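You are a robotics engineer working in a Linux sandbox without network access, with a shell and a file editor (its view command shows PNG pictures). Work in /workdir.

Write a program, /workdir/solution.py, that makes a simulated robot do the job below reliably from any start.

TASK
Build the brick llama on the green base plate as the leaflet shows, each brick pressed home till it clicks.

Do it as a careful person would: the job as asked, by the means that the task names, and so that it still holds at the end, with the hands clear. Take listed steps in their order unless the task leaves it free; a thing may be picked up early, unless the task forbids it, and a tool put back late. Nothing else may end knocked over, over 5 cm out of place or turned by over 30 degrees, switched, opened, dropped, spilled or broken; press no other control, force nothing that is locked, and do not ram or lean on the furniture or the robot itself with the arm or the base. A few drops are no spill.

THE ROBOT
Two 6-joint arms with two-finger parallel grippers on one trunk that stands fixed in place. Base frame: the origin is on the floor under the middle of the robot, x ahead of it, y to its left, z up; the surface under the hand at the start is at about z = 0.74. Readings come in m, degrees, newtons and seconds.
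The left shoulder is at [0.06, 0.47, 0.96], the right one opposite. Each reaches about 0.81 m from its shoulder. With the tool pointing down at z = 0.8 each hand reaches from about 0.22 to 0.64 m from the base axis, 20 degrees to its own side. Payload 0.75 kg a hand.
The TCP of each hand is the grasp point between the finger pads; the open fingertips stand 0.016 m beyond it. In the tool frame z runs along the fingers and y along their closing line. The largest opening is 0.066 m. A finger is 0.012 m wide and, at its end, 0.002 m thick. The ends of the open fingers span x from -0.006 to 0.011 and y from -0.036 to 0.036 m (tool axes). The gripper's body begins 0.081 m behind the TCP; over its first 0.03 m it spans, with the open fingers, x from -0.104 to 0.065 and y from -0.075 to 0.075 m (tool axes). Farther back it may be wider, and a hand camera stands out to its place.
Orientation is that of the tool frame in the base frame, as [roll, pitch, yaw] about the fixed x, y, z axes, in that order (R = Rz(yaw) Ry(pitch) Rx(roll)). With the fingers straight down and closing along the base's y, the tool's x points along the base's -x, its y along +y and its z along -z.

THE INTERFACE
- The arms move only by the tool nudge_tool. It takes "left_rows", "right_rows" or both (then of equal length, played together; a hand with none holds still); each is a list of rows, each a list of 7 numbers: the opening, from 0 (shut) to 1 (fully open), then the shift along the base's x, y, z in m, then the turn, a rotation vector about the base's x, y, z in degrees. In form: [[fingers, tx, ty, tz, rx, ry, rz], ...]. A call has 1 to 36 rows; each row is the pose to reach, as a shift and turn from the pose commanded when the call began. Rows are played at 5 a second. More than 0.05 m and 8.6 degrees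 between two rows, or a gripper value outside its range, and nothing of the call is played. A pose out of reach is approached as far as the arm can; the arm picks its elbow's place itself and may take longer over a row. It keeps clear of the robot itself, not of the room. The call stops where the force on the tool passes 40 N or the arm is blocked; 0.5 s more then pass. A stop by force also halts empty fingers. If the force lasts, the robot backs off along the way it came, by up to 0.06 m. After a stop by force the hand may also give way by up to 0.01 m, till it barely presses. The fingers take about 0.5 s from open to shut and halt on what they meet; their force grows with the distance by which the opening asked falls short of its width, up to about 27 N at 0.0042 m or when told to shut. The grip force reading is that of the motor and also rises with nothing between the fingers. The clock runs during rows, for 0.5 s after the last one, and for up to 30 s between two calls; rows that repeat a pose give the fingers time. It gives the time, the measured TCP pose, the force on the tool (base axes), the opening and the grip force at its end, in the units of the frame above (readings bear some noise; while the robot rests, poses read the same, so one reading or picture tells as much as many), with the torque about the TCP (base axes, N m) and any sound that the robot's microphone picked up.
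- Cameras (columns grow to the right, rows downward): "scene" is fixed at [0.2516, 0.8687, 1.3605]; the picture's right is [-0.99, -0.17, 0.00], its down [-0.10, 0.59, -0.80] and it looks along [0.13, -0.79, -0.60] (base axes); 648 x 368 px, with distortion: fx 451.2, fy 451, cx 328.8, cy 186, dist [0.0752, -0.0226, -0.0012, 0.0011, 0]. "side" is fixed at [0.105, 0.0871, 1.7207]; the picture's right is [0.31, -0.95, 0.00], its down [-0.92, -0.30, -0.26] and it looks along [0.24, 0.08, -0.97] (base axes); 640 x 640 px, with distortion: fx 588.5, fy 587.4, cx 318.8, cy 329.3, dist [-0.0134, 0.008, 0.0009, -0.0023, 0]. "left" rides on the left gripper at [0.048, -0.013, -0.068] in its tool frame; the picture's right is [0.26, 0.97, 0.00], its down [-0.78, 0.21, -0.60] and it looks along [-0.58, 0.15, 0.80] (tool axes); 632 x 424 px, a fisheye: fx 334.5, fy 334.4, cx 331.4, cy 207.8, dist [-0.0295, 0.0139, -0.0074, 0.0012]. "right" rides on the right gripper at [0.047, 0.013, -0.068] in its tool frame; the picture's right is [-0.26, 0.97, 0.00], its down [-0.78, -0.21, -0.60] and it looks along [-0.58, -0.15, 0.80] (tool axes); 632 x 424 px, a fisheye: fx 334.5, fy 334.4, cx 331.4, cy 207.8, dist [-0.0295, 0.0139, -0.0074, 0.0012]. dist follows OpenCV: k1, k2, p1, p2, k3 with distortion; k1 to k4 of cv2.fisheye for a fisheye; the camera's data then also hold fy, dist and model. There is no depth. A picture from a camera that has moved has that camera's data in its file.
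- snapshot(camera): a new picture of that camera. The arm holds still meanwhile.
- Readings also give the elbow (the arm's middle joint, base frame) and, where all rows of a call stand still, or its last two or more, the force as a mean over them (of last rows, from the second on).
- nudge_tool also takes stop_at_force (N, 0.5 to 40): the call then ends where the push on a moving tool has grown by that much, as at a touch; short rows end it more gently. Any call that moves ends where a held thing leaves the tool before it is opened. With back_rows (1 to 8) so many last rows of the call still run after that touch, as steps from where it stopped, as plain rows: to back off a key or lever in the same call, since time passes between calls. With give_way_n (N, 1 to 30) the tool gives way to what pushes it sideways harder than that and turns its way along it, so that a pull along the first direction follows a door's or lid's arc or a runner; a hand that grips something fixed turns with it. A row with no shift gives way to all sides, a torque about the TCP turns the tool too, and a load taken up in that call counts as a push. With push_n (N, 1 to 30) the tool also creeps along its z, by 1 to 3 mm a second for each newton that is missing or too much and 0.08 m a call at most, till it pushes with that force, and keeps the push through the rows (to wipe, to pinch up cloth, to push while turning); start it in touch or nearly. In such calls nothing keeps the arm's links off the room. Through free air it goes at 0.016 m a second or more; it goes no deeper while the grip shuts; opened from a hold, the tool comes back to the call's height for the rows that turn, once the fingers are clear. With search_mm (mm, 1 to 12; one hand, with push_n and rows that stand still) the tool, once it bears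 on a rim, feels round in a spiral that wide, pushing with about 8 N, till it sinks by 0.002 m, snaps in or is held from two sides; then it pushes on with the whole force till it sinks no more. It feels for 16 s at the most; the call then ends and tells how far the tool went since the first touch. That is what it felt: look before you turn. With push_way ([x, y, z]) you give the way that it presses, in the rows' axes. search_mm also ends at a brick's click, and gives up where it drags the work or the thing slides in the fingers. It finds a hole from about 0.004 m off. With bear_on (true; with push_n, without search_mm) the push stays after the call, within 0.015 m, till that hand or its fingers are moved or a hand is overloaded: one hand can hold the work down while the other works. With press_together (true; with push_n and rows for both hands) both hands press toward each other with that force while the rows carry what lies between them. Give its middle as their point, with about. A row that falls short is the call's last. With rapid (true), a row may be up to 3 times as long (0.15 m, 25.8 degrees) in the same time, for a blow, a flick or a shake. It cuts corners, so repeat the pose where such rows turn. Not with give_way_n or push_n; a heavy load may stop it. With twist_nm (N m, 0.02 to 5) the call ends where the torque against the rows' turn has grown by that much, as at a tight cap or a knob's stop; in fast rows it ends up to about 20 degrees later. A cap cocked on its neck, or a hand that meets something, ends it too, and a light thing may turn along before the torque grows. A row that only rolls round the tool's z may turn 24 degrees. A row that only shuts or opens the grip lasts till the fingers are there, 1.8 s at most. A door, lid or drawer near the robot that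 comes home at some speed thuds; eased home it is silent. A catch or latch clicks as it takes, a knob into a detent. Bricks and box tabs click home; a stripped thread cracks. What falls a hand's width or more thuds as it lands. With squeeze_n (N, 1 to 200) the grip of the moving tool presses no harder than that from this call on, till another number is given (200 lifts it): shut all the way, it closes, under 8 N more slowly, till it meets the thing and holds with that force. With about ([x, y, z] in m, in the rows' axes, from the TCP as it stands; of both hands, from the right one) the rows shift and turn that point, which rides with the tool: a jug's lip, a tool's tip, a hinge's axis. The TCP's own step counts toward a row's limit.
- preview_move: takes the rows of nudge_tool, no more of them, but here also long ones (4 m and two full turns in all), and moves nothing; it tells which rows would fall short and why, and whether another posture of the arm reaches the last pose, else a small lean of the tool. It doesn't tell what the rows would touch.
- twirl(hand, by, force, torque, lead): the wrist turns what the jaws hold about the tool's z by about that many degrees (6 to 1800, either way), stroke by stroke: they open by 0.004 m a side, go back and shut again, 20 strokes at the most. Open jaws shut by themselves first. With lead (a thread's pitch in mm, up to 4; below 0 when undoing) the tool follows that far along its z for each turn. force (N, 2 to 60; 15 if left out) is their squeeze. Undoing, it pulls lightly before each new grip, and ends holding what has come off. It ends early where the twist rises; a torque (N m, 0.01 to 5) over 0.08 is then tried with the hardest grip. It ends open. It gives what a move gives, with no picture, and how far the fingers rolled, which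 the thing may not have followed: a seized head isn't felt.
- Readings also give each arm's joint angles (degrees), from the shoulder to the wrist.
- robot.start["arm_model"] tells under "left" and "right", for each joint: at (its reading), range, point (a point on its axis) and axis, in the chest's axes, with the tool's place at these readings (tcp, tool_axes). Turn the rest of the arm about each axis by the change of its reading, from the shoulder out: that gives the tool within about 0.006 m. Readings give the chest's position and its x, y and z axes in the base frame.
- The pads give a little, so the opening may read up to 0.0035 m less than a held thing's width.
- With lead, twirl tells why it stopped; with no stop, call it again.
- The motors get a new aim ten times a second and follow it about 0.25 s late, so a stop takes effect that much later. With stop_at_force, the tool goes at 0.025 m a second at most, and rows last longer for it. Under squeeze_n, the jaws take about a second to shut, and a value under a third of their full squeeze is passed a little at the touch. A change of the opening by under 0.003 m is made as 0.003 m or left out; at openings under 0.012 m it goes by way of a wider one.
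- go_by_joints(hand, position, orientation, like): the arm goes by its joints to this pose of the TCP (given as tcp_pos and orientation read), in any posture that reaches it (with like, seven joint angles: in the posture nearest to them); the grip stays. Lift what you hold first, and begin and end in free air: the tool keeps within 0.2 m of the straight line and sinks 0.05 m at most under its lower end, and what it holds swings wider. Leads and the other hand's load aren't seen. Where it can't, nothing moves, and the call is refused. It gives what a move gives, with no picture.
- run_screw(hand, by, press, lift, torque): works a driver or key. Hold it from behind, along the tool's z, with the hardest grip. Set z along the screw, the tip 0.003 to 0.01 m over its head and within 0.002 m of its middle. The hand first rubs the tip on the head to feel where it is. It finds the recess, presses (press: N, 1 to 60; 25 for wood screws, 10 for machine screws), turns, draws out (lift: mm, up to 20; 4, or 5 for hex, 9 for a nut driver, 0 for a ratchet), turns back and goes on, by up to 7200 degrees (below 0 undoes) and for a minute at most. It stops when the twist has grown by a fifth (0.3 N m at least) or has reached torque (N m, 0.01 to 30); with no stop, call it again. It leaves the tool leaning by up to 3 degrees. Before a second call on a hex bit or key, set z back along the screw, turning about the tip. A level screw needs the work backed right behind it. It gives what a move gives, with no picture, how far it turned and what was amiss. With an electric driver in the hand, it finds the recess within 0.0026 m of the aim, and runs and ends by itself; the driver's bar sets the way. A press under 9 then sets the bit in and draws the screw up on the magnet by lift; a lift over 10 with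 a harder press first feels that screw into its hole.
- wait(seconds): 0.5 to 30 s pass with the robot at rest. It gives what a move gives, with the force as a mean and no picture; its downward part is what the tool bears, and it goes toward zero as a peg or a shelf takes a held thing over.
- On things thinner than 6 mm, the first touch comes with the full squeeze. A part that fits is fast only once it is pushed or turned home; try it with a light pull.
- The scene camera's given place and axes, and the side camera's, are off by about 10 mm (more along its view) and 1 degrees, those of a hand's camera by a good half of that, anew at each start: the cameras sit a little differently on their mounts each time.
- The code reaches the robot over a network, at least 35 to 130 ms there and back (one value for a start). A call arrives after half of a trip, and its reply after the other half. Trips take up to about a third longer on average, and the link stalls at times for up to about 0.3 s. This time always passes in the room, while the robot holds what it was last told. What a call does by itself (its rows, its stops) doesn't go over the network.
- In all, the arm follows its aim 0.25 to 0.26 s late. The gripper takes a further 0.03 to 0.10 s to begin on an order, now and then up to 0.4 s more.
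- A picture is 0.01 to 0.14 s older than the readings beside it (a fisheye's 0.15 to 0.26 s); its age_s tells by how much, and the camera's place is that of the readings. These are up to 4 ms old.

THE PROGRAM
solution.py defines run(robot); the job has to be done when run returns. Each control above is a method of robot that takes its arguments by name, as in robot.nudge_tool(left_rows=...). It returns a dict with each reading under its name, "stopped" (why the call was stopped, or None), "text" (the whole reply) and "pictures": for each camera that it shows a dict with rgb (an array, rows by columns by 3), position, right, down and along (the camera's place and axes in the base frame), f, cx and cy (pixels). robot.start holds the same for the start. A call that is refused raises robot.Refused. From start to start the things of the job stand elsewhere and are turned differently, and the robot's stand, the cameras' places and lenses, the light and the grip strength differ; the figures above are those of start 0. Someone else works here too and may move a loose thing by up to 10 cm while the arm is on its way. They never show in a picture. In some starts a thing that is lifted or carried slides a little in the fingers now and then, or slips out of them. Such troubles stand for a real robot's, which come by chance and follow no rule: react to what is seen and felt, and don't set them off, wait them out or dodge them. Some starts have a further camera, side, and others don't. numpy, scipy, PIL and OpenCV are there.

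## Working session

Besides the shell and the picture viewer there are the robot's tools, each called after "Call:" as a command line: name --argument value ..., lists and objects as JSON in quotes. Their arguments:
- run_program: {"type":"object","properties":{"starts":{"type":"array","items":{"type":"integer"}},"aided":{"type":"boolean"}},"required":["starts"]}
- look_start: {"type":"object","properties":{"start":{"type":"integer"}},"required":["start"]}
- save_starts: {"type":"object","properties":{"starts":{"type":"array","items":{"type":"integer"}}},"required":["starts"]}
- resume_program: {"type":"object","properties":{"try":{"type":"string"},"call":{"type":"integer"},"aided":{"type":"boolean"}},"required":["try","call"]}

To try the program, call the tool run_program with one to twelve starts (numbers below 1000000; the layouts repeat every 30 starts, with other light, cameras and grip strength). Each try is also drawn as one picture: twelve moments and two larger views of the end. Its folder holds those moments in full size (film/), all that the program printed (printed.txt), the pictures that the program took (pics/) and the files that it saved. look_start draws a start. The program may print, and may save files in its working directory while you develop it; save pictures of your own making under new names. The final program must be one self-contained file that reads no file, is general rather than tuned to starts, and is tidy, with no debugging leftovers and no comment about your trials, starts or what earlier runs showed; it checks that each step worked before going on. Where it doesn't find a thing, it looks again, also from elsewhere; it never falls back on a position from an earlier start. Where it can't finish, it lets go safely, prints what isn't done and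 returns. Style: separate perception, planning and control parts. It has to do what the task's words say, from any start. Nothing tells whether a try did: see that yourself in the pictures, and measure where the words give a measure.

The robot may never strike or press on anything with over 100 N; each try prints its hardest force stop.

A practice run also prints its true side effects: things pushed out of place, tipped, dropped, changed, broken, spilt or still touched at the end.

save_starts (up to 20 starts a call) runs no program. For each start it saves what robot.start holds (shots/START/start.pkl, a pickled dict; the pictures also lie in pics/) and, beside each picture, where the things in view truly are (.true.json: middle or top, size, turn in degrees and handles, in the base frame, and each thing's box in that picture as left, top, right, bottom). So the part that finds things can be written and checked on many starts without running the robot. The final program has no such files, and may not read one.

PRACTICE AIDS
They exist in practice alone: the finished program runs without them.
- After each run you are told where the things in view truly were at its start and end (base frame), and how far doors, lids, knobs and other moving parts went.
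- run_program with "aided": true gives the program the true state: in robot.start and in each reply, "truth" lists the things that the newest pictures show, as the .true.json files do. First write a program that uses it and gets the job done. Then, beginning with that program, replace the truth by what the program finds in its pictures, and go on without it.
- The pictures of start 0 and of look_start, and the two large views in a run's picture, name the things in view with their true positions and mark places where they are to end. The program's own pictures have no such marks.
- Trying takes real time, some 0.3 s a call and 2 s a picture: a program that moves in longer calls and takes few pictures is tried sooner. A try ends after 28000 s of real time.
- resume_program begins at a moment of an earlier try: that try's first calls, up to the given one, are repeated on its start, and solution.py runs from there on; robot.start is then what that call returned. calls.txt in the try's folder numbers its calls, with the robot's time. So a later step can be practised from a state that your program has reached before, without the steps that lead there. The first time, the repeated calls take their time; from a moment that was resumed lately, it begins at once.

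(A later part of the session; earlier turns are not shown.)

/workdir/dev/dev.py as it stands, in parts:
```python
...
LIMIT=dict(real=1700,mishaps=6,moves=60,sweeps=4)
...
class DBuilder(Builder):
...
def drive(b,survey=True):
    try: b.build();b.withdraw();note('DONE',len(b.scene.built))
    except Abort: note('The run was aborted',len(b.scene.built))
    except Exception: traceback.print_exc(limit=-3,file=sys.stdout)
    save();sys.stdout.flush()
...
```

Call:
run_program --starts '[133,134,135,136,138,139,140,141,142,143,148,149]'

```text
start 133: the program ran to its end; ended at 1372 s after 565 calls; force stops 0; side effects: none; picture: runs/047_start133/film.png
truly, at the start (base frame, m): green base plate middle [0.361, 0.072, 0.751], turned -28.0 degrees; brown two-by-two brick middle [0.308, -0.067, 0.758], turned -55.0 degrees; brown two-by-two brick middle [0.381, -0.062, 0.758], turned 32.0 degrees; white two-by-two brick middle [0.506, -0.016, 0.758], turned -36.0 degrees; white two-by-two brick middle [0.283, -0.199, 0.758], turned -157.0 degrees; white two-by-six brick middle [0.531, 0.279, 0.758], turned 39.0 degrees; white two-by-two sloped brick middle [0.339, 0.31, 0.755], turned -90.0 degrees; red two-by-two brick middle [0.482, 0.1, 0.758], turned -122.0 degrees; white two-by-three brick middle [0.458, -0.137, 0.758], turned -68.0 degrees; yellow round brick middle [0.563, -0.152, 0.758], turned -111.0 degrees; pink two-by-two brick middle [0.369, 0.258, 0.758], turned 83.0 degrees; white two-by-two brick middle [0.398, -0.115, 0.758], turned -3.0 degrees; beige two-by-three brick middle [0.546, 0.079, 0.758], turned -95.0 degrees; white two-by-two sloped brick middle [0.559, 0.198, 0.758], turned -39.0 degrees; brown one-by-two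 brick middle [0.287, 0.318, 0.748], turned 148.0 degrees; tennis ball middle [0.465, 0.427, 0.778], turned 124.0 degrees
truly, at the end (base frame, m): green base plate middle [0.361, 0.07, 0.751], turned -27.0 degrees; brown two-by-two brick middle [0.347, 0.077, 0.764], turned -27.0 degrees; brown two-by-two brick middle [0.404, 0.048, 0.764], turned 63.0 degrees; white two-by-two brick middle [0.333, 0.084, 0.86], turned -27.0 degrees; white two-by-two brick middle [0.404, 0.048, 0.783], turned 153.0 degrees; white two-by-six brick middle [0.375, 0.063, 0.803], turned -27.0 degrees; white two-by-two sloped brick middle [0.404, 0.048, 0.822], turned -27.0 degrees; red two-by-two brick middle [0.375, 0.063, 0.822], turned -117.0 degrees; white two-by-three brick middle [0.339, 0.081, 0.822], turned -27.0 degrees; yellow round brick middle [0.375, 0.063, 0.841], turned -117.0 degrees; pink two-by-two brick middle [0.332, 0.084, 0.841], turned 63.0 degrees; white two-by-two brick middle [0.347, 0.077, 0.783], turned -27.0 degrees; beige two-by-three brick middle [0.326, 0.087, 0.88], turned 153.0 degrees; white two-by-two sloped brick middle [0.32, 0.09, 0.9], turned 153.0 degrees; brown one-by-two brick middle [0.341, 0.079, 0.899], turned -117.0 degrees; tennis ball middle [0.465, 0.427, 0.778], turned 124.0 degrees
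The llama is built.

start 134: the program ran to its end; ended at 876 s after 369 calls; force stops 0; side effects: none; picture: runs/047_start134/film.png
truly, at the start (base frame, m): green base plate middle [0.439, 0.006, 0.751], turned -88.0 degrees; brown two-by-two brick middle [0.307, 0.017, 0.758], turned -95.0 degrees; brown two-by-two brick middle [0.289, -0.13, 0.758], turned 138.0 degrees; white two-by-two brick middle [0.36, 0.058, 0.758], turned 21.0 degrees; white two-by-two brick middle [0.348, -0.187, 0.758], turned 171.0 degrees; white two-by-six brick middle [0.355, 0.258, 0.757], turned 76.0 degrees; white two-by-two sloped brick middle [0.586, -0.066, 0.758], turned -117.0 degrees; red two-by-two brick middle [0.276, 0.206, 0.758], turned 160.0 degrees; white two-by-three brick middle [0.51, -0.124, 0.758], turned -101.0 degrees; yellow round brick middle [0.576, 0.104, 0.758], turned 18.0 degrees; pink two-by-two brick middle [0.478, 0.216, 0.758], turned 66.0 degrees; white two-by-two brick middle [0.539, 0.008, 0.758], turned 114.0 degrees; beige two-by-three brick middle [0.361, -0.038, 0.758], turned 167.0 degrees; white two-by-two sloped brick middle [0.415, 0.114, 0.758], turned -88.0 degrees; brown one-by-two brick middle [0.449, 0.161, 0.758], turned -95.0 degrees; folded teal t-shirt middle [0.455, -0.39, 0.771], turned -89.0 degrees
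truly, at the end (base frame, m): green base plate middle [0.438, 0.005, 0.751], turned -88.0 degrees; brown two-by-two brick middle [0.437, 0.053, 0.764], turned -88.0 degrees; brown two-by-two brick middle [0.439, -0.011, 0.764], turned 2.0 degrees; white two-by-two brick middle [0.437, 0.053, 0.783], turned 2.0 degrees; white two-by-two brick middle [0.439, -0.011, 0.783], turned 2.0 degrees; white two-by-six brick middle [0.438, 0.021, 0.803], turned 92.0 degrees; white two-by-two sloped brick middle [0.44, -0.043, 0.899], turned -88.0 degrees; red two-by-two brick middle [0.438, 0.021, 0.822], turned -178.0 degrees; white two-by-three brick middle [0.439, -0.019, 0.822], turned -88.0 degrees; yellow round brick middle [0.438, 0.021, 0.841], turned 2.0 degrees; pink two-by-two brick middle [0.439, -0.027, 0.841], turned -178.0 degrees; white two-by-two brick middle [0.439, -0.027, 0.86], turned -178.0 degrees; beige two-by-three brick middle [0.439, -0.035, 0.879], turned -88.0 degrees; white two-by-two sloped brick middle [0.437, 0.053, 0.822], turned 92.0 degrees; brown one-by-two brick middle [0.439, -0.019, 0.899], turned -178.0 degrees; folded teal t-shirt middle [0.455, -0.39, 0.771], turned -89.0 degrees
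truly, parts that move: linen box right latch turns from 0 (shut) to 120 (open) degrees: 118 at the start, 118 to 118 on the way, 118 at the end
The llama is built.

start 135: the program ran to its end; ended at 836 s after 391 calls; force stops 0; side effects: none; picture: runs/047_start135/film.png
truly, at the start (base frame, m): green base plate middle [0.506, 0.158, 0.751], turned -19.0 degrees; brown two-by-two brick middle [0.448, -0.051, 0.758], turned 105.0 degrees; brown two-by-two brick middle [0.386, 0.011, 0.758], turned -123.0 degrees; white two-by-two brick middle [0.499, 0.025, 0.758], turned 95.0 degrees; white two-by-two brick middle [0.343, 0.253, 0.758], turned 63.0 degrees; white two-by-six brick middle [0.558, 0.311, 0.758], turned 147.0 degrees; white two-by-two sloped brick middle [0.568, 0.04, 0.758], turned 40.0 degrees; red two-by-two brick middle [0.277, 0.177, 0.758], turned -58.0 degrees; white two-by-three brick middle [0.549, -0.065, 0.758], turned -58.0 degrees; yellow round brick middle [0.317, 0.075, 0.758], turned -2.0 degrees; pink two-by-two brick middle [0.443, 0.327, 0.758], turned 133.0 degrees; white two-by-two brick middle [0.372, 0.104, 0.758], turned 69.0 degrees; beige two-by-three brick middle [0.327, -0.086, 0.758], turned 158.0 degrees; white two-by-two sloped brick middle [0.511, 0.408, 0.756], turned -31.0 degrees; brown one-by-two brick middle [0.275, 0.312, 0.758], turned -102.0 degrees; folded teal t-shirt middle [0.455, -0.24, 0.771], turned -89.0 degrees
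truly, at the end (base frame, m): green base plate middle [0.504, 0.159, 0.751], turned -18.0 degrees; brown two-by-two brick middle [0.549, 0.144, 0.764], turned 162.0 degrees; brown two-by-two brick middle [0.488, 0.164, 0.764], turned -18.0 degrees; white two-by-two brick middle [0.473, 0.168, 0.86], turned 162.0 degrees; white two-by-two brick middle [0.549, 0.144, 0.783], turned 72.0 degrees; white two-by-six brick middle [0.519, 0.154, 0.803], turned 162.0 degrees; white two-by-two sloped brick middle [0.458, 0.173, 0.899], turned 162.0 degrees; red two-by-two brick middle [0.519, 0.154, 0.822], turned -18.0 degrees; white two-by-three brick middle [0.481, 0.166, 0.822], turned -18.0 degrees; yellow round brick middle [0.519, 0.153, 0.841], turned 72.0 degrees; pink two-by-two brick middle [0.473, 0.168, 0.841], turned 162.0 degrees; white two-by-two brick middle [0.488, 0.164, 0.783], turned 72.0 degrees; beige two-by-three brick middle [0.466, 0.171, 0.879], turned -18.0 degrees; white two-by-two sloped brick middle [0.549, 0.144, 0.822], turned -18.0 degrees; brown one-by-two brick middle [0.481, 0.165, 0.899], turned -108.0 degrees; tennis ball middle [0.441, 0.514, 0.778], turned 89.0 degrees
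Mishap: the brown 2x2 cannot be brought to its seat as it is held.
The llama is built.

start 136: the program ran to its end; ended at 1010 s after 419 calls; force stops 0; side effects: none; picture: runs/047_start136/film.png
truly, at the start (base frame, m): green base plate middle [0.565, 0.032, 0.751], turned 65.0 degrees; brown two-by-two brick middle [0.281, 0.153, 0.758], turned 165.0 degrees; brown two-by-two brick middle [0.277, -0.077, 0.758], turned -50.0 degrees; white two-by-two brick middle [0.4, -0.023, 0.758], turned -56.0 degrees; white two-by-two brick middle [0.506, -0.1, 0.758], turned 21.0 degrees; white two-by-six brick middle [0.596, 0.202, 0.758], turned -53.0 degrees; white two-by-two sloped brick middle [0.435, 0.201, 0.758], turned 48.0 degrees; red two-by-two brick middle [0.338, 0.257, 0.756], turned 151.0 degrees; white two-by-three brick middle [0.436, -0.081, 0.758], turned -166.0 degrees; yellow round brick middle [0.344, 0.198, 0.758], turned -2.0 degrees; pink two-by-two brick middle [0.462, 0.036, 0.758], turned 41.0 degrees; white two-by-two brick middle [0.29, 0.096, 0.758], turned 15.0 degrees; beige two-by-three brick middle [0.599, -0.2, 0.758], turned -13.0 degrees; white two-by-two sloped brick middle [0.294, 0.044, 0.758], turned -82.0 degrees; brown one-by-two brick middle [0.465, 0.105, 0.758], turned 173.0 degrees; tennis ball middle [0.534, 0.367, 0.778], turned 98.0 degrees
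truly, at the end (base frame, m): green base plate middle [0.385, 0.071, 0.751], turned 76.0 degrees; brown two-by-two brick middle [0.389, 0.087, 0.764], turned -14.0 degrees; brown two-by-two brick middle [0.373, 0.025, 0.764], turned -14.0 degrees; white two-by-two brick middle [0.389, 0.087, 0.783], turned 166.0 degrees; white two-by-two brick middle [0.393, 0.102, 0.86], turned 166.0 degrees; white two-by-six brick middle [0.381, 0.056, 0.803], turned -104.0 degrees; white two-by-two sloped brick middle [0.397, 0.118, 0.899], turned 76.0 degrees; red two-by-two brick middle [0.381, 0.056, 0.822], turned 166.0 degrees; white two-by-three brick middle [0.391, 0.094, 0.822], turned 76.0 degrees; yellow round brick middle [0.381, 0.056, 0.841], turned -15.0 degrees; pink two-by-two brick middle [0.393, 0.102, 0.841], turned 76.0 degrees; white two-by-two brick middle [0.373, 0.025, 0.783], turned 76.0 degrees; beige two-by-three brick middle [0.395, 0.11, 0.879], turned -104.0 degrees; white two-by-two sloped brick middle [0.373, 0.025, 0.822], turned -104.0 degrees; brown one-by-two brick middle [0.391, 0.095, 0.899], turned 166.0 degrees; folded teal t-shirt middle [0.455, -0.39, 0.771], turned -89.0 degrees
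truly, parts that move: linen box right latch turns from 0 (shut) to 120 (open) degrees: 118 at the start, 118 to 118 on the way, 118 at the end
The llama is built.

start 138: the program ran to its end; ended at 1050 s after 256 calls; force stops 0; side effects: none; picture: runs/047_start138/film.png
truly, at the start (base frame, m): green base plate middle [0.558, 0.091, 0.751], turned -179.0 degrees; brown two-by-two brick middle [0.316, 0.067, 0.758], turned 73.0 degrees; brown two-by-two brick middle [0.376, -0.189, 0.758], turned -102.0 degrees; white two-by-two brick middle [0.491, -0.193, 0.758], turned 70.0 degrees; white two-by-two brick middle [0.31, -0.052, 0.758], turned 43.0 degrees; white two-by-six brick middle [0.582, 0.019, 0.758], turned -6.0 degrees; white two-by-two sloped brick middle [0.327, 0.01, 0.758], turned 48.0 degrees; red two-by-two brick middle [0.483, 0.201, 0.758], turned 34.0 degrees; white two-by-three brick middle [0.576, -0.106, 0.758], turned -137.0 degrees; yellow round brick middle [0.385, 0.106, 0.758], turned 107.0 degrees; pink two-by-two brick middle [0.581, 0.238, 0.758], turned -69.0 degrees; white two-by-two brick middle [0.329, 0.14, 0.758], turned 54.0 degrees; beige two-by-three brick middle [0.501, -0.003, 0.758], turned -97.0 degrees; white two-by-two sloped brick middle [0.421, 0.189, 0.758], turned 61.0 degrees; brown one-by-two brick middle [0.577, 0.181, 0.758], turned 100.0 degrees; folded teal t-shirt middle [0.455, -0.39, 0.771], turned -89.0 degrees
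truly, at the end (base frame, m): green base plate middle [0.427, -0.08, 0.751], turned 150.0 degrees; brown two-by-two brick middle [0.413, -0.072, 0.764], turned -120.0 degrees; brown two-by-two brick middle [0.468, -0.103, 0.764], turned -120.0 degrees; white two-by-two brick middle [0.413, -0.072, 0.783], turned 60.0 degrees; white two-by-two brick middle [0.468, -0.103, 0.783], turned -120.0 degrees; white two-by-six brick middle [0.582, 0.019, 0.758], turned -6.0 degrees; white two-by-two sloped brick middle [0.327, 0.01, 0.758], turned 48.0 degrees; red two-by-two brick middle [0.483, 0.201, 0.758], turned 34.0 degrees; white two-by-three brick middle [0.57, -0.213, 0.758], turned -90.0 degrees; yellow round brick middle [0.385, 0.106, 0.758], turned 107.0 degrees; pink two-by-two brick middle [0.581, 0.238, 0.758], turned -69.0 degrees; white two-by-two brick middle [0.329, 0.14, 0.758], turned 54.0 degrees; beige two-by-three brick middle [0.501, -0.003, 0.758], turned -97.0 degrees; white two-by-two sloped brick middle [0.421, 0.189, 0.758], turned 61.0 degrees; brown one-by-two brick middle [0.577, 0.181, 0.758], turned 100.0 degrees; folded teal t-shirt middle [0.455, -0.39, 0.771], turned -89.0 degrees
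truly, parts that move: linen box right latch turns from 0 (shut) to 120 (open) degrees: 118 at the start, 118 to 118 on the way, 118 at the end
Mishap: the right arm did not get there: stopped in row 12 (right hand): the held thing left the tool; the commanded pose is now the measured one.
Mishap: the fingers do not get round the brick.
Mishap: the fingers do not get round the brick.
Mishap: the fingers do not get round the brick.
Mishap: the fingers do not get round the brick.
Mishap: the fingers do not get round the brick.
Mishap: the fingers do not get round the brick.
Mishap: the fingers do not get round the brick.
Not built: white 2x6, red 2x2, white slope, white 2x3, yellow round, pink 2x2, white 2x2, beige 2x3, brown 1x2, white slope

start 139: the program ran to its end; ended at 721 s after 342 calls; force stops 0; side effects: none; picture: runs/047_start139/film.png
truly, at the start (base frame, m): green base plate middle [0.398, 0.148, 0.751], turned 179.0 degrees; brown two-by-two brick middle [0.456, -0.031, 0.758], turned -23.0 degrees; brown two-by-two brick middle [0.346, -0.005, 0.758], turned -38.0 degrees; white two-by-two brick middle [0.395, 0.058, 0.758], turned 71.0 degrees; white two-by-two brick middle [0.436, 0.246, 0.758], turned 35.0 degrees; white two-by-six brick middle [0.575, 0.319, 0.758], turned -106.0 degrees; white two-by-two sloped brick middle [0.54, 0.149, 0.758], turned 13.0 degrees; red two-by-two brick middle [0.487, 0.43, 0.758], turned -141.0 degrees; white two-by-three brick middle [0.578, 0.012, 0.758], turned 161.0 degrees; yellow round brick middle [0.343, 0.218, 0.758], turned 167.0 degrees; pink two-by-two brick middle [0.564, 0.45, 0.758], turned -11.0 degrees; white two-by-two brick middle [0.322, 0.306, 0.758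], turned -144.0 degrees; beige two-by-three brick middle [0.568, 0.229, 0.758], turned 141.0 degrees; white two-by-two sloped brick middle [0.286, 0.373, 0.758], turned 128.0 degrees; brown one-by-two brick middle [0.396, 0.469, 0.752], turned 154.0 degrees; folded teal t-shirt middle [0.455, -0.19, 0.771], turned -89.0 degrees
truly, at the end (base frame, m): green base plate middle [0.399, 0.15, 0.751], turned 180.0 degrees; brown two-by-two brick middle [0.351, 0.15, 0.764], turned 90.0 degrees; brown two-by-two brick middle [0.415, 0.15, 0.764], turned 0.0 degrees; white two-by-two brick middle [0.431, 0.15, 0.86], turned -180.0 degrees; white two-by-two brick middle [0.415, 0.15, 0.783], turned 90.0 degrees; white two-by-six brick middle [0.383, 0.15, 0.803], turned 0.0 degrees; white two-by-two sloped brick middle [0.447, 0.15, 0.899], turned 0.0 degrees; red two-by-two brick middle [0.383, 0.15, 0.822], turned 90.0 degrees; white two-by-three brick middle [0.423, 0.15, 0.822], turned -180.0 degrees; yellow round brick middle [0.383, 0.15, 0.841], turned -90.0 degrees; pink two-by-two brick middle [0.431, 0.15, 0.841], turned 0.0 degrees; white two-by-two brick middle [0.351, 0.15, 0.783], turned 180.0 degrees; beige two-by-three brick middle [0.439, 0.15, 0.879], turned -180.0 degrees; white two-by-two sloped brick middle [0.351, 0.15, 0.822], turned -180.0 degrees; brown one-by-two brick middle [0.423, 0.15, 0.899], turned 90.0 degrees; tennis ball middle [0.528, 0.542, 0.778], turned 106.0 degrees
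The llama is built.

start 140: the program ran to its end; ended at 794 s after 364 calls; force stops 0; side effects: none; picture: runs/047_start140/film.png
truly, at the start (base frame, m): green base plate middle [0.57, -0.082, 0.751], turned 111.0 degrees; brown two-by-two brick middle [0.498, 0.095, 0.758], turned -21.0 degrees; brown two-by-two brick middle [0.446, -0.137, 0.758], turned 65.0 degrees; white two-by-two brick middle [0.393, 0.009, 0.758], turned 81.0 degrees; white two-by-two brick middle [0.463, 0.005, 0.758], turned 121.0 degrees; white two-by-six brick middle [0.587, 0.295, 0.758], turned -14.0 degrees; white two-by-two sloped brick middle [0.405, 0.117, 0.758], turned 32.0 degrees; red two-by-two brick middle [0.446, 0.316, 0.755], turned -143.0 degrees; white two-by-three brick middle [0.614, 0.139, 0.758], turned 103.0 degrees; yellow round brick middle [0.394, -0.081, 0.758], turned 98.0 degrees; pink two-by-two brick middle [0.327, -0.058, 0.758], turned 161.0 degrees; white two-by-two brick middle [0.339, 0.222, 0.758], turned 146.0 degrees; beige two-by-three brick middle [0.328, 0.074, 0.758], turned 19.0 degrees; white two-by-two sloped brick middle [0.328, 0.14, 0.758], turned -27.0 degrees; brown one-by-two brick middle [0.533, 0.202, 0.758], turned -115.0 degrees; folded teal t-shirt middle [0.505, -0.339, 0.771], turned -89.0 degrees
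truly, at the end (base frame, m): green base plate middle [0.433, 0.154, 0.751], turned 135.0 degrees; brown two-by-two brick middle [0.399, 0.189, 0.764], turned -135.0 degrees; brown two-by-two brick middle [0.444, 0.143, 0.764], turned 45.0 degrees; white two-by-two brick middle [0.444, 0.143, 0.783], turned 45.0 degrees; white two-by-two brick middle [0.455, 0.131, 0.86], turned 135.0 degrees; white two-by-six brick middle [0.422, 0.166, 0.803], turned -45.0 degrees; white two-by-two sloped brick middle [0.399, 0.188, 0.822], turned 135.0 degrees; red two-by-two brick middle [0.422, 0.166, 0.822], turned 135.0 degrees; white two-by-three brick middle [0.45, 0.137, 0.822], turned -45.0 degrees; yellow round brick middle [0.422, 0.166, 0.841], turned -45.0 degrees; pink two-by-two brick middle [0.456, 0.131, 0.841], turned 135.0 degrees; white two-by-two brick middle [0.399, 0.189, 0.783], turned 135.0 degrees; beige two-by-three brick middle [0.461, 0.126, 0.879], turned -45.0 degrees; white two-by-two sloped brick middle [0.467, 0.12, 0.899], turned -45.0 degrees; brown one-by-two brick middle [0.45, 0.137, 0.899], turned -135.0 degrees; tennis ball middle [0.499, 0.406, 0.778], turned 86.0 degrees
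Mishap: the fingers do not get round the brick.
The llama is built.

start 141: the program ran to its end; ended at 950 s after 414 calls; force stops 0; side effects: none; picture: runs/047_start141/film.png
truly, at the start (base frame, m): green base plate middle [0.424, 0.073, 0.751], turned 100.0 degrees; brown two-by-two brick middle [0.333, 0.065, 0.758], turned 52.0 degrees; brown two-by-two brick middle [0.284, -0.091, 0.758], turned 103.0 degrees; white two-by-two brick middle [0.573, 0.118, 0.758], turned 33.0 degrees; white two-by-two brick middle [0.589, -0.224, 0.758], turned -154.0 degrees; white two-by-six brick middle [0.297, 0.163, 0.758], turned -84.0 degrees; white two-by-two sloped brick middle [0.522, 0.009, 0.758], turned 74.0 degrees; red two-by-two brick middle [0.587, 0.22, 0.758], turned 88.0 degrees; white two-by-three brick middle [0.452, -0.22, 0.758], turned 142.0 degrees; yellow round brick middle [0.571, -0.111, 0.758], turned -174.0 degrees; pink two-by-two brick middle [0.579, 0.039, 0.758], turned -73.0 degrees; white two-by-two brick middle [0.469, -0.047, 0.758], turned -152.0 degrees; beige two-by-three brick middle [0.403, -0.081, 0.758], turned 39.0 degrees; white two-by-two sloped brick middle [0.505, 0.26, 0.756], turned 15.0 degrees; brown one-by-two brick middle [0.455, 0.199, 0.758], turned 35.0 degrees; tennis ball middle [0.467, 0.366, 0.778], turned 58.0 degrees
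truly, at the end (base frame, m): green base plate middle [0.424, 0.077, 0.751], turned 100.0 degrees; brown two-by-two brick middle [0.432, 0.03, 0.764], turned 10.0 degrees; brown two-by-two brick middle [0.421, 0.093, 0.764], turned 100.0 degrees; white two-by-two brick middle [0.421, 0.093, 0.783], turned 10.0 degrees; white two-by-two brick middle [0.432, 0.03, 0.783], turned -170.0 degrees; white two-by-six brick middle [0.426, 0.061, 0.803], turned -80.0 degrees; white two-by-two sloped brick middle [0.414, 0.125, 0.898], turned 100.0 degrees; red two-by-two brick middle [0.426, 0.061, 0.822], turned 10.0 degrees; white two-by-three brick middle [0.419, 0.101, 0.822], turned 100.0 degrees; yellow round brick middle [0.426, 0.061, 0.841], turned -80.0 degrees; pink two-by-two brick middle [0.418, 0.109, 0.841], turned -170.0 degrees; white two-by-two brick middle [0.418, 0.109, 0.86], turned 10.0 degrees; beige two-by-three brick middle [0.416, 0.117, 0.879], turned -80.0 degrees; white two-by-two sloped brick middle [0.432, 0.03, 0.822], turned -80.0 degrees; brown one-by-two brick middle [0.419, 0.101, 0.899], turned 10.0 degrees; folded teal t-shirt middle [0.455, -0.39, 0.771], turned -89.0 degrees
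The llama is built.

start 142: the program ran to its end; ended at 766 s after 342 calls; force stops 0; side effects: none; picture: runs/047_start142/film.png
truly, at the start (base frame, m): green base plate middle [0.438, 0.056, 0.751], turned -91.0 degrees; brown two-by-two brick middle [0.562, 0.193, 0.758], turned -35.0 degrees; brown two-by-two brick middle [0.344, 0.045, 0.758], turned -118.0 degrees; white two-by-two brick middle [0.274, 0.033, 0.758], turned -106.0 degrees; white two-by-two brick middle [0.328, -0.022, 0.758], turned -110.0 degrees; white two-by-six brick middle [0.503, 0.248, 0.758], turned 87.0 degrees; white two-by-two sloped brick middle [0.436, 0.263, 0.758], turned -106.0 degrees; red two-by-two brick middle [0.314, 0.11, 0.758], turned -102.0 degrees; white two-by-three brick middle [0.594, 0.042, 0.758], turned -60.0 degrees; yellow round brick middle [0.552, 0.137, 0.758], turned 74.0 degrees; pink two-by-two brick middle [0.358, 0.252, 0.758], turned 1.0 degrees; white two-by-two brick middle [0.366, 0.103, 0.758], turned 30.0 degrees; beige two-by-three brick middle [0.479, -0.135, 0.758], turned -177.0 degrees; white two-by-two sloped brick middle [0.303, 0.256, 0.758], turned 45.0 degrees; brown one-by-two brick middle [0.374, 0.17, 0.758], turned 158.0 degrees; tennis ball middle [0.508, 0.389, 0.778], turned 110.0 degrees
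truly, at the end (base frame, m): green base plate middle [0.439, 0.056, 0.751], turned -91.0 degrees; brown two-by-two brick middle [0.438, 0.008, 0.764], turned -91.0 degrees; brown two-by-two brick middle [0.439, 0.072, 0.764], turned -91.0 degrees; white two-by-two brick middle [0.439, 0.072, 0.783], turned -91.0 degrees; white two-by-two brick middle [0.439, 0.089, 0.86], turned -91.0 degrees; white two-by-six brick middle [0.438, 0.04, 0.802], turned 89.0 degrees; white two-by-two sloped brick middle [0.44, 0.105, 0.898], turned 89.0 degrees; red two-by-two brick middle [0.438, 0.04, 0.822], turned 179.0 degrees; white two-by-three brick middle [0.439, 0.08, 0.822], turned -91.0 degrees; yellow round brick middle [0.438, 0.041, 0.841], turned -1.0 degrees; pink two-by-two brick middle [0.439, 0.089, 0.841], turned -1.0 degrees; white two-by-two brick middle [0.437, 0.008, 0.783], turned -1.0 degrees; beige two-by-three brick middle [0.44, 0.097, 0.879], turned -91.0 degrees; white two-by-two sloped brick middle [0.438, 0.008, 0.822], turned -91.0 degrees; brown one-by-two brick middle [0.439, 0.081, 0.899], turned 179.0 degrees; folded teal t-shirt middle [0.455, -0.34, 0.771], turned -89.0 degrees
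The llama is built.

start 143: the program ran to its end; ended at 1006 s after 429 calls; force stops 0; side effects: none; picture: runs/047_start143/film.png
truly, at the start (base frame, m): green base plate middle [0.599, -0.075, 0.751], turned 105.0 degrees; brown two-by-two brick middle [0.461, 0.021, 0.758], turned -3.0 degrees; brown two-by-two brick middle [0.301, -0.025, 0.758], turned -17.0 degrees; white two-by-two brick middle [0.559, -0.194, 0.758], turned -92.0 degrees; white two-by-two brick middle [0.316, -0.203, 0.758], turned -121.0 degrees; white two-by-six brick middle [0.558, 0.148, 0.758], turned -108.0 degrees; white two-by-two sloped brick middle [0.348, 0.113, 0.758], turned -30.0 degrees; red two-by-two brick middle [0.599, 0.24, 0.758], turned 95.0 degrees; white two-by-three brick middle [0.444, -0.082, 0.758], turned -9.0 degrees; yellow round brick middle [0.359, -0.064, 0.758], turned -140.0 degrees; pink two-by-two brick middle [0.291, 0.052, 0.758], turned -125.0 degrees; white two-by-two brick middle [0.496, 0.088, 0.758], turned 176.0 degrees; beige two-by-three brick middle [0.454, -0.229, 0.758], turned -112.0 degrees; white two-by-two sloped brick middle [0.359, 0.046, 0.758], turned -56.0 degrees; brown one-by-two brick middle [0.442, 0.15, 0.758], turned 144.0 degrees; folded teal t-shirt middle [0.455, -0.39, 0.771], turned -89.0 degrees
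truly, at the end (base frame, m): green base plate middle [0.418, -0.138, 0.751], turned -15.0 degrees; brown two-by-two brick middle [0.464, -0.15, 0.764], turned 75.0 degrees; brown two-by-two brick middle [0.402, -0.133, 0.764], turned 165.0 degrees; white two-by-two brick middle [0.402, -0.133, 0.783], turned -15.0 degrees; white two-by-two brick middle [0.464, -0.15, 0.783], turned -105.0 degrees; white two-by-six brick middle [0.433, -0.142, 0.803], turned 165.0 degrees; white two-by-two sloped brick middle [0.371, -0.125, 0.899], turned 164.0 degrees; red two-by-two brick middle [0.433, -0.142, 0.822], turned -15.0 degrees; white two-by-three brick middle [0.394, -0.131, 0.822], turned 165.0 degrees; yellow round brick middle [0.433, -0.142, 0.841], turned -15.0 degrees; pink two-by-two brick middle [0.387, -0.129, 0.841], turned -105.0 degrees; white two-by-two brick middle [0.386, -0.129, 0.86], turned 165.0 degrees; beige two-by-three brick middle [0.379, -0.127, 0.879], turned 165.0 degrees; white two-by-two sloped brick middle [0.464, -0.15, 0.822], turned -15.0 degrees; brown one-by-two brick middle [0.394, -0.131, 0.899], turned -105.0 degrees; folded teal t-shirt middle [0.455, -0.39, 0.771], turned -89.0 degrees
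truly, parts that move: linen box right latch turns from 0 (shut) to 120 (open) degrees: 118 at the start, 118 to 118 on the way, 118 at the end
The llama is built.

start 148: the program ran to its end; ended at 727 s after 332 calls; force stops 0; side effects: none; picture: runs/047_start148/film.png
truly, at the start (base frame, m): green base plate middle [0.546, 0.197, 0.751], turned 173.0 degrees; brown two-by-two brick middle [0.421, -0.009, 0.758], turned -39.0 degrees; brown two-by-two brick middle [0.351, 0.098, 0.758], turned 154.0 degrees; white two-by-two brick middle [0.294, 0.014, 0.758], turned -175.0 degrees; white two-by-two brick middle [0.446, 0.307, 0.758], turned 24.0 degrees; white two-by-six brick middle [0.334, 0.306, 0.758], turned -80.0 degrees; white two-by-two sloped brick middle [0.52, 0.308, 0.758], turned -28.0 degrees; red two-by-two brick middle [0.577, 0.294, 0.758], turned -21.0 degrees; white two-by-three brick middle [0.496, -0.031, 0.758], turned 92.0 degrees; yellow round brick middle [0.575, -0.031, 0.758], turned -101.0 degrees; pink two-by-two brick middle [0.512, 0.092, 0.758], turned 179.0 degrees; white two-by-two brick middle [0.296, 0.16, 0.758], turned -67.0 degrees; beige two-by-three brick middle [0.424, 0.101, 0.758], turned -85.0 degrees; white two-by-two sloped brick middle [0.398, 0.25, 0.758], turned 22.0 degrees; brown one-by-two brick middle [0.579, 0.357, 0.758], turned -110.0 degrees; folded teal t-shirt middle [0.455, -0.24, 0.771], turned -89.0 degrees
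truly, at the end (base frame, m): green base plate middle [0.545, 0.199, 0.751], turned 173.0 degrees; brown two-by-two brick middle [0.593, 0.193, 0.764], turned -7.0 degrees; brown two-by-two brick middle [0.529, 0.201, 0.764], turned 173.0 degrees; white two-by-two brick middle [0.513, 0.202, 0.86], turned -97.0 degrees; white two-by-two brick middle [0.529, 0.201, 0.783], turned 83.0 degrees; white two-by-six brick middle [0.561, 0.197, 0.803], turned -7.0 degrees; white two-by-two sloped brick middle [0.497, 0.204, 0.899], turned 173.0 degrees; red two-by-two brick middle [0.561, 0.197, 0.822], turned -7.0 degrees; white two-by-three brick middle [0.521, 0.201, 0.822], turned 173.0 degrees; yellow round brick middle [0.561, 0.197, 0.841], turned -7.0 degrees; pink two-by-two brick middle [0.513, 0.202, 0.841], turned 173.0 degrees; white two-by-two brick middle [0.593, 0.193, 0.783], turned -7.0 degrees; beige two-by-three brick middle [0.505, 0.203, 0.879], turned -7.0 degrees; white two-by-two sloped brick middle [0.593, 0.193, 0.822], turned -7.0 degrees; brown one-by-two brick middle [0.521, 0.201, 0.899], turned -97.0 degrees; tennis ball middle [0.505, 0.508, 0.778], turned 125.0 degrees
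The llama is built.

start 149: the program ran to its end; ended at 879 s after 381 calls; force stops 0; side effects: none; picture: runs/047_start149/film.png
truly, at the start (base frame, m): green base plate middle [0.473, 0.127, 0.751], turned 71.0 degrees; brown two-by-two brick middle [0.561, -0.131, 0.758], turned -87.0 degrees; brown two-by-two brick middle [0.275, 0.039, 0.758], turned 148.0 degrees; white two-by-two brick middle [0.585, 0.306, 0.758], turned 58.0 degrees; white two-by-two brick middle [0.587, -0.025, 0.758], turned 58.0 degrees; white two-by-six brick middle [0.335, 0.348, 0.758], turned -167.0 degrees; white two-by-two sloped brick middle [0.578, 0.1, 0.758], turned -108.0 degrees; red two-by-two brick middle [0.321, 0.185, 0.758], turned 49.0 degrees; white two-by-three brick middle [0.496, -0.128, 0.758], turned 151.0 degrees; yellow round brick middle [0.281, -0.087, 0.758], turned 18.0 degrees; pink two-by-two brick middle [0.377, 0.028, 0.758], turned -46.0 degrees; white two-by-two brick middle [0.367, 0.127, 0.758], turned 1.0 degrees; beige two-by-three brick middle [0.448, -0.069, 0.758], turned -175.0 degrees; white two-by-two sloped brick middle [0.582, 0.215, 0.758], turned -128.0 degrees; brown one-by-two brick middle [0.297, 0.242, 0.758], turned -45.0 degrees; tennis ball middle [0.499, 0.456, 0.778], turned 76.0 degrees
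truly, at the end (base frame, m): green base plate middle [0.472, 0.13, 0.751], turned 70.0 degrees; brown two-by-two brick middle [0.455, 0.085, 0.764], turned -20.0 degrees; brown two-by-two brick middle [0.477, 0.145, 0.764], turned 160.0 degrees; white two-by-two brick middle [0.477, 0.145, 0.783], turned 70.0 degrees; white two-by-two brick middle [0.482, 0.161, 0.86], turned 70.0 degrees; white two-by-six brick middle [0.466, 0.115, 0.803], turned 70.0 degrees; white two-by-two sloped brick middle [0.455, 0.085, 0.822], turned -110.0 degrees; red two-by-two brick middle [0.466, 0.115, 0.822], turned 70.0 degrees; white two-by-three brick middle [0.479, 0.153, 0.822], turned -110.0 degrees; yellow round brick middle [0.466, 0.115, 0.841], turned 70.0 degrees; pink two-by-two brick middle [0.482, 0.16, 0.841], turned -20.0 degrees; white two-by-two brick middle [0.455, 0.085, 0.783], turned 70.0 degrees; beige two-by-three brick middle [0.485, 0.168, 0.879], turned -110.0 degrees; white two-by-two sloped brick middle [0.487, 0.176, 0.899], turned 70.0 degrees; brown one-by-two brick middle [0.479, 0.153, 0.899], turned -20.0 degrees; tennis ball middle [0.499, 0.456, 0.778], turned 76.0 degrees
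The llama is built.
```

View /workdir/runs/047_start138/film.png

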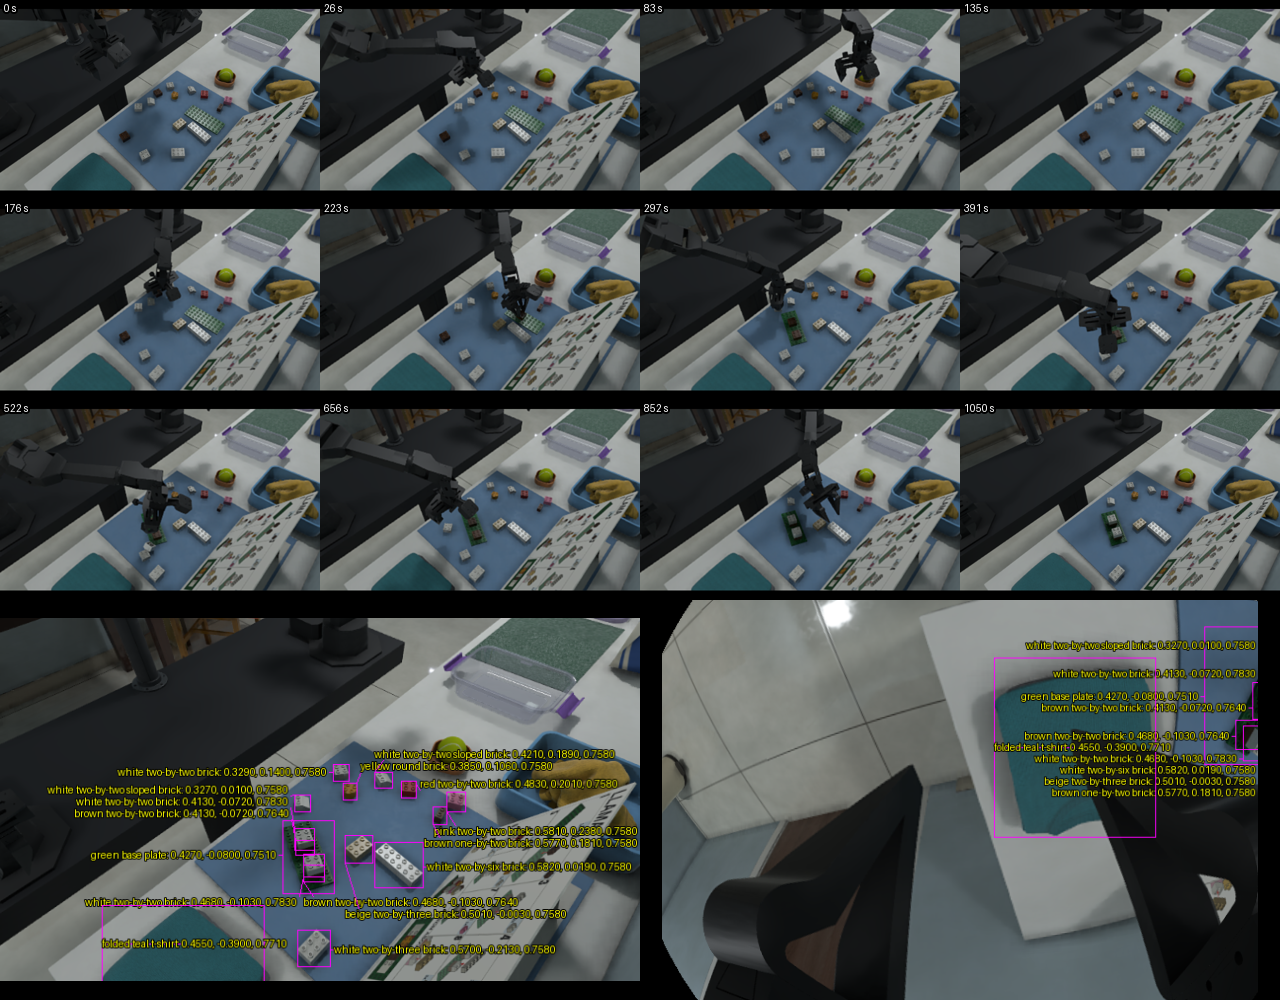

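```bash
cd /workdir; ls runs/047_start138 runs/047_start138/pics | head -30 | tr '\n' ' '; echo; sed -n '120,175p' runs/047_start138/calls.txt | cut -c1-150
```

```text
runs/047_start138: calls.txt film film.png pics printed.txt solution.py  runs/047_start138/pics: 000_left.json 000_left.png 000_right.json 000_right.png 000_scene.json 000_scene.png 000_side.json 000_side.png 005_right.json 005_right.png 009_right.json 009_right.png 013_right.json 013_right.png 017_right.json 017_right.png 023_left.json 023_left.png 027_left.json 027_left.png 031_left.json 
120 390.5 s nudge_tool
121 390.6 s snapshot
122 409.5 s nudge_tool
123 409.6 s snapshot
124 429.2 s nudge_tool
125 429.2 s snapshot
126 444.7 s nudge_tool
127 444.7 s snapshot
128 458.8 s nudge_tool
129 458.9 s snapshot
130 472.1 s nudge_tool
131 472.2 s snapshot
132 490.1 s nudge_tool
133 490.1 s snapshot
134 505.7 s nudge_tool
135 505.7 s snapshot
136 522.1 s nudge_tool
137 522.2 s snapshot
138 539.7 s nudge_tool
139 539.8 s snapshot
140 555.1 s nudge_tool
141 555.2 s snapshot
142 568.8 s nudge_tool
143 568.9 s snapshot
144 578.3 s nudge_tool
145 581.0 s nudge_tool
146 582.8 s nudge_tool
147 584.7 s nudge_tool
148 592.6 s nudge_tool
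149 594.8 s nudge_tool
150 594.8 s snapshot
151 599.5 s nudge_tool
152 600.8 s nudge_tool
153 602.8 s nudge_tool
154 610.4 s nudge_tool
155 610.4 s snapshot
156 621.2 s nudge_tool
157 621.2 s snapshot
158 627.8 s nudge_tool
159 629.5 s nudge_tool
160 631.5 s nudge_tool
161 639.6 s nudge_tool
162 641.0 s nudge_tool
163 641.0 s snapshot
164 644.9 s nudge_tool
165 646.2 s nudge_tool
166 648.2 s nudge_tool
167 656.3 s nudge_tool
168 658.2 s nudge_tool
169 658.2 s snapshot
170 668.4 s nudge_tool
171 668.5 s snapshot
172 672.8 s nudge_tool
173 674.5 s nudge_tool
174 676.5 s nudge_tool
175 679.7 s nudge_tool
```

```bash
cd /workdir && ls runs/047_start138/pics/*.png | sed 's/.*\///; s/.png//' | tr '\n' ' '; cat runs/047_start138/pics/157_*.json | tr -d ' \n' | cut -c1-600; echo; cat > dev/pp.py <<'E'
import sys,glob,cv2,numpy as np
run,ns=sys.argv[1],sys.argv[2].split(',');cols=int(sys.argv[3]) if len(sys.argv)>3 else 4;sc=float(sys.argv[4]) if len(sys.argv)>4 else 0.6
ims=[]
for n in ns:
    f=glob.glob('/workdir/runs/%s/pics/%03d_*.png'%(run,int(n)))[0];im=cv2.imread(f);cv2.putText(im,f.split('/')[-1][:-4],(5,30),0,1,(0,255,255),2);ims.append(cv2.resize(im,None,fx=sc,fy=sc,interpolation=cv2.INTER_AREA))
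while len(ims)%cols: ims.append(0*ims[0])
cv2.imwrite('/workdir/v/a.png',np.vstack([np.hstack(ims[i:i+cols]) for i in range(0,len(ims),cols)]))
E
python3 - <<'E'
import re
L=[l.split() for l in open('/workdir/runs/047_start138/calls.txt')]
print(' '.join('%s%s@%.0f'%(l[0],'S' if l[3]=='snapshot' else '',float(l[1])) for l in L[95:] if len(l)>3 and l[0].isdigit()))
E
```

```text
000_left 000_right 000_scene 000_side 005_right 009_right 013_right 017_right 023_left 027_left 031_left 035_left 039_left 043_left 047_right 053_right 061_left 068_left 071_left 073_left 076_left 083_left 091_left 097_left 100_right 106_right 109_right 112_right 114_right 116_right 119_right 121_right 128_right 136_right 139_right 142_right 144_right 147_right 150_right 152_right 155_right 157_right 160_right 162_right 165_right 167_right 170_right 172_right 175_right 177_right 185_right 190_right 193_right 199_right 206_right 208_right 213_right 216_right 218_right 220_right 227_right 232_right 235_right 237_right 239_right 247_left 254_left 257_left 264_left 267_left 272_left 275_left 280_left 283_left 288_left 291_left 296_left 298_left {"position":[0.4893,-0.1074,0.9133],"right":[0.9877,-0.1539,0.0262],"down":[-0.134,-0.7491,0.6488],"along":[-0.0803,-0.6443,-0.7605],"f":334.5,"cx":331.4,"cy":207.8,"fy":334.4,"dist":[-0.0295,0.0139,-0.0074,0.0012],"model":"fisheye","age_s":0.251}

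96S@277 97@279 98S@279 99@281 100@282 101@283 102@285 103@288 104S@288 105@295 106@297 107@299 108@302 109@303 110@308 111S@308 112@321 113S@321 114@340 115S@340 116@356 117S@356 118@367 119S@367 120@390 121S@391 122@410 123S@410 124@429 125S@429 126@445 127S@445 128@459 129S@459 130@472 131S@472 132@490 133S@490 134@506 135S@506 136@522 137S@522 138@540 139S@540 140@555 141S@555 142@569 143S@569 144@578 145@581 146@583 147@585 148@593 149@595 150S@595 151@600 152@601 153@603 154@610 155S@610 156@621 157S@621 158@628 159@630 160@632 161@640 162@641 163S@641 164@645 165@646 166@648 167@656 168@658 169S@658 170@668 171S@668 172@673 173@674 174@676 175@680 176S@680 177@682 178@685 179S@685 180@688 181S@688 182@690 183S@690 184@692 185@693 186@694 187@696 188@699 189S@699 190@706 191@707 192@709 193@713 194S@713 195@716 196@718 197S@718 198@721 199S@721 200@724 201S@724 202@725 203@726 204@728 205@730 206@735 207@741 208S@741 209@748 210@750 211@753 212@755 213@757 214@759 215S@759 216@796 217S@796 218@801 219@803 220@806 221@807 222@809 223@816 224S@816 225@852 226S@852 227@857 228@858 229@860 230@868 231S@868 232@900 233S@900 234@906 235@907 236@910 237@912 238S@912 239@949 240S@949 241@953 242@954 243@957 244@963 245S@963 246@999 247S@999 248@1004 249@1006 250@1013 251@1014 252S@1014 253@1038 254S@1038 255@1044 256@1050
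```

```bash
cd /workdir && python3 dev/pp.py 047_start138 247,254,257,264,267,272,275,280,283,288,291,296 4 0.62; cp v/a.png v/b.png; python3 dev/pp.py 047_start138 128,136,139,142,144,147,150,152,155,157,160,162,165,167,170,172,175,177,185,190 5 0.5
```

```text
(no output)
```

View /workdir/v/b.png

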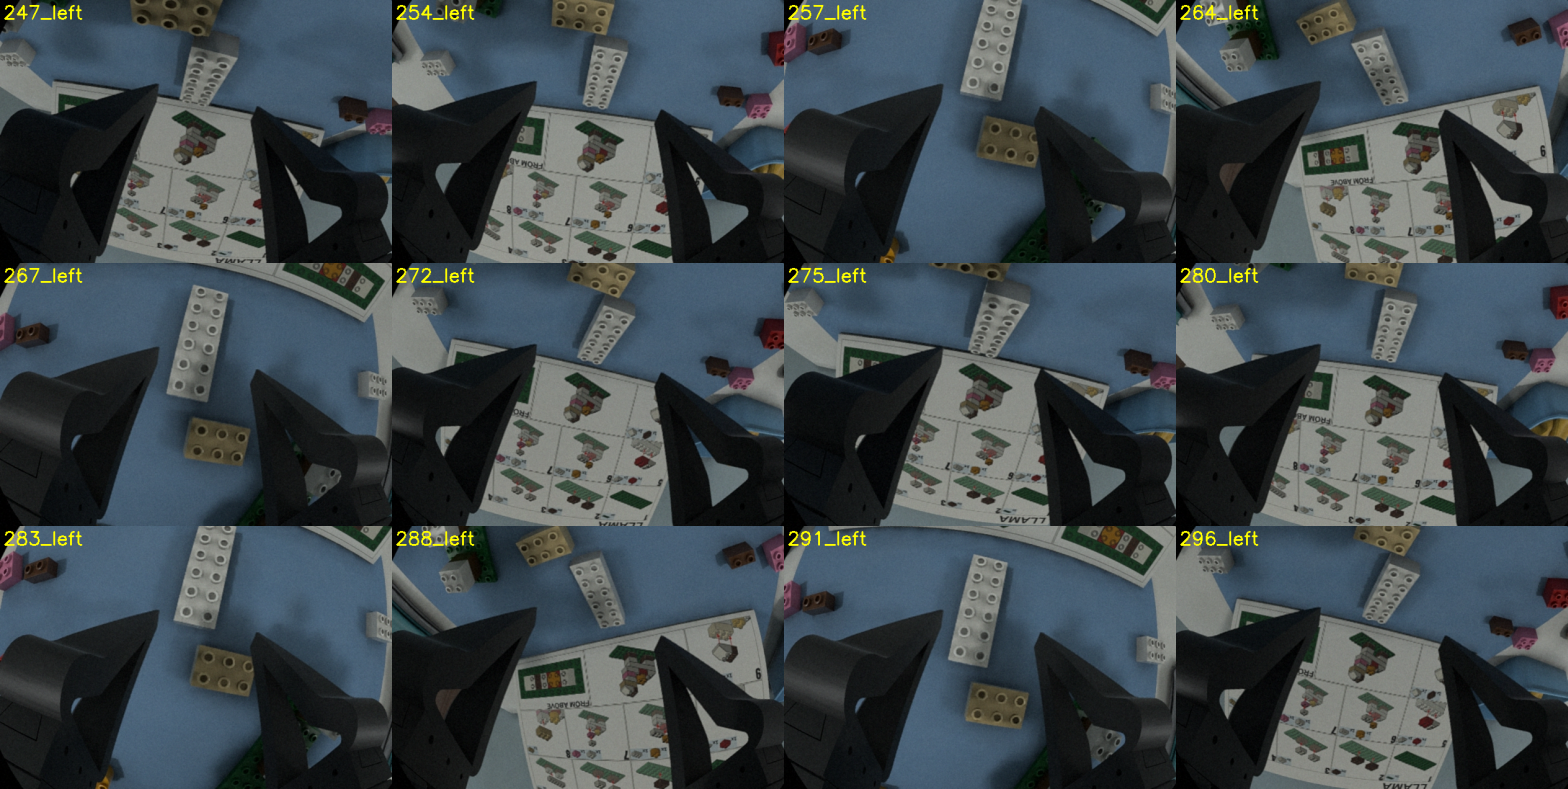

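View /workdir/v/a.png

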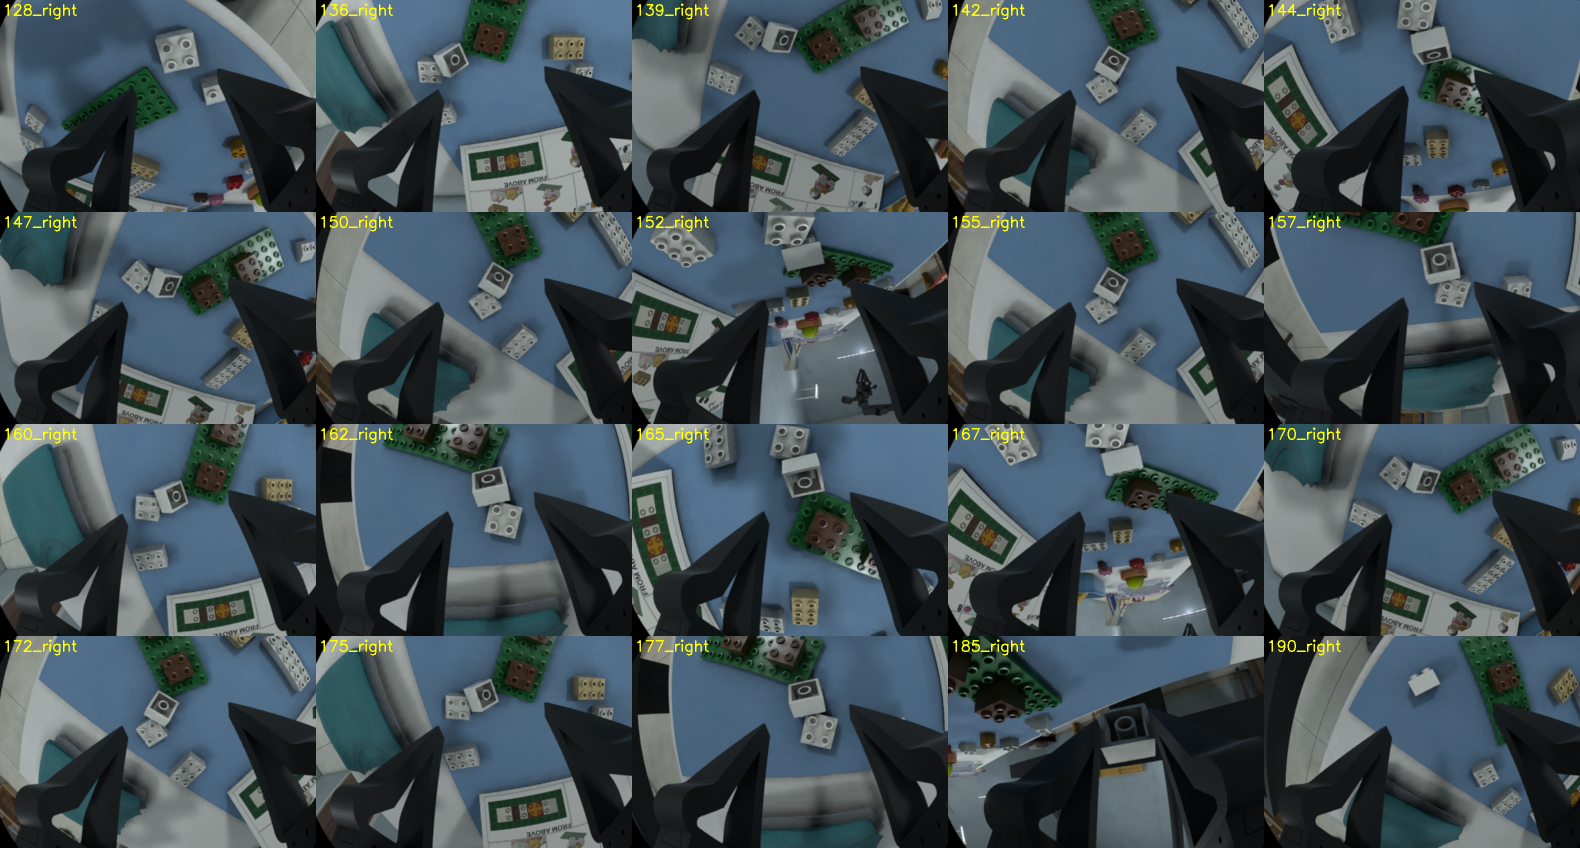

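```bash
cd /workdir && cp solution.py dev/final_047.py && cat > solution.py <<'E'
import sys; sys.path.insert(0,'/workdir/dev')
from dev import *
def run(robot):
    LIMIT.update(real=2600,mishaps=6,sweeps=10)
    drive(DBuilder(robot))
E
```

```text
(no output)
```

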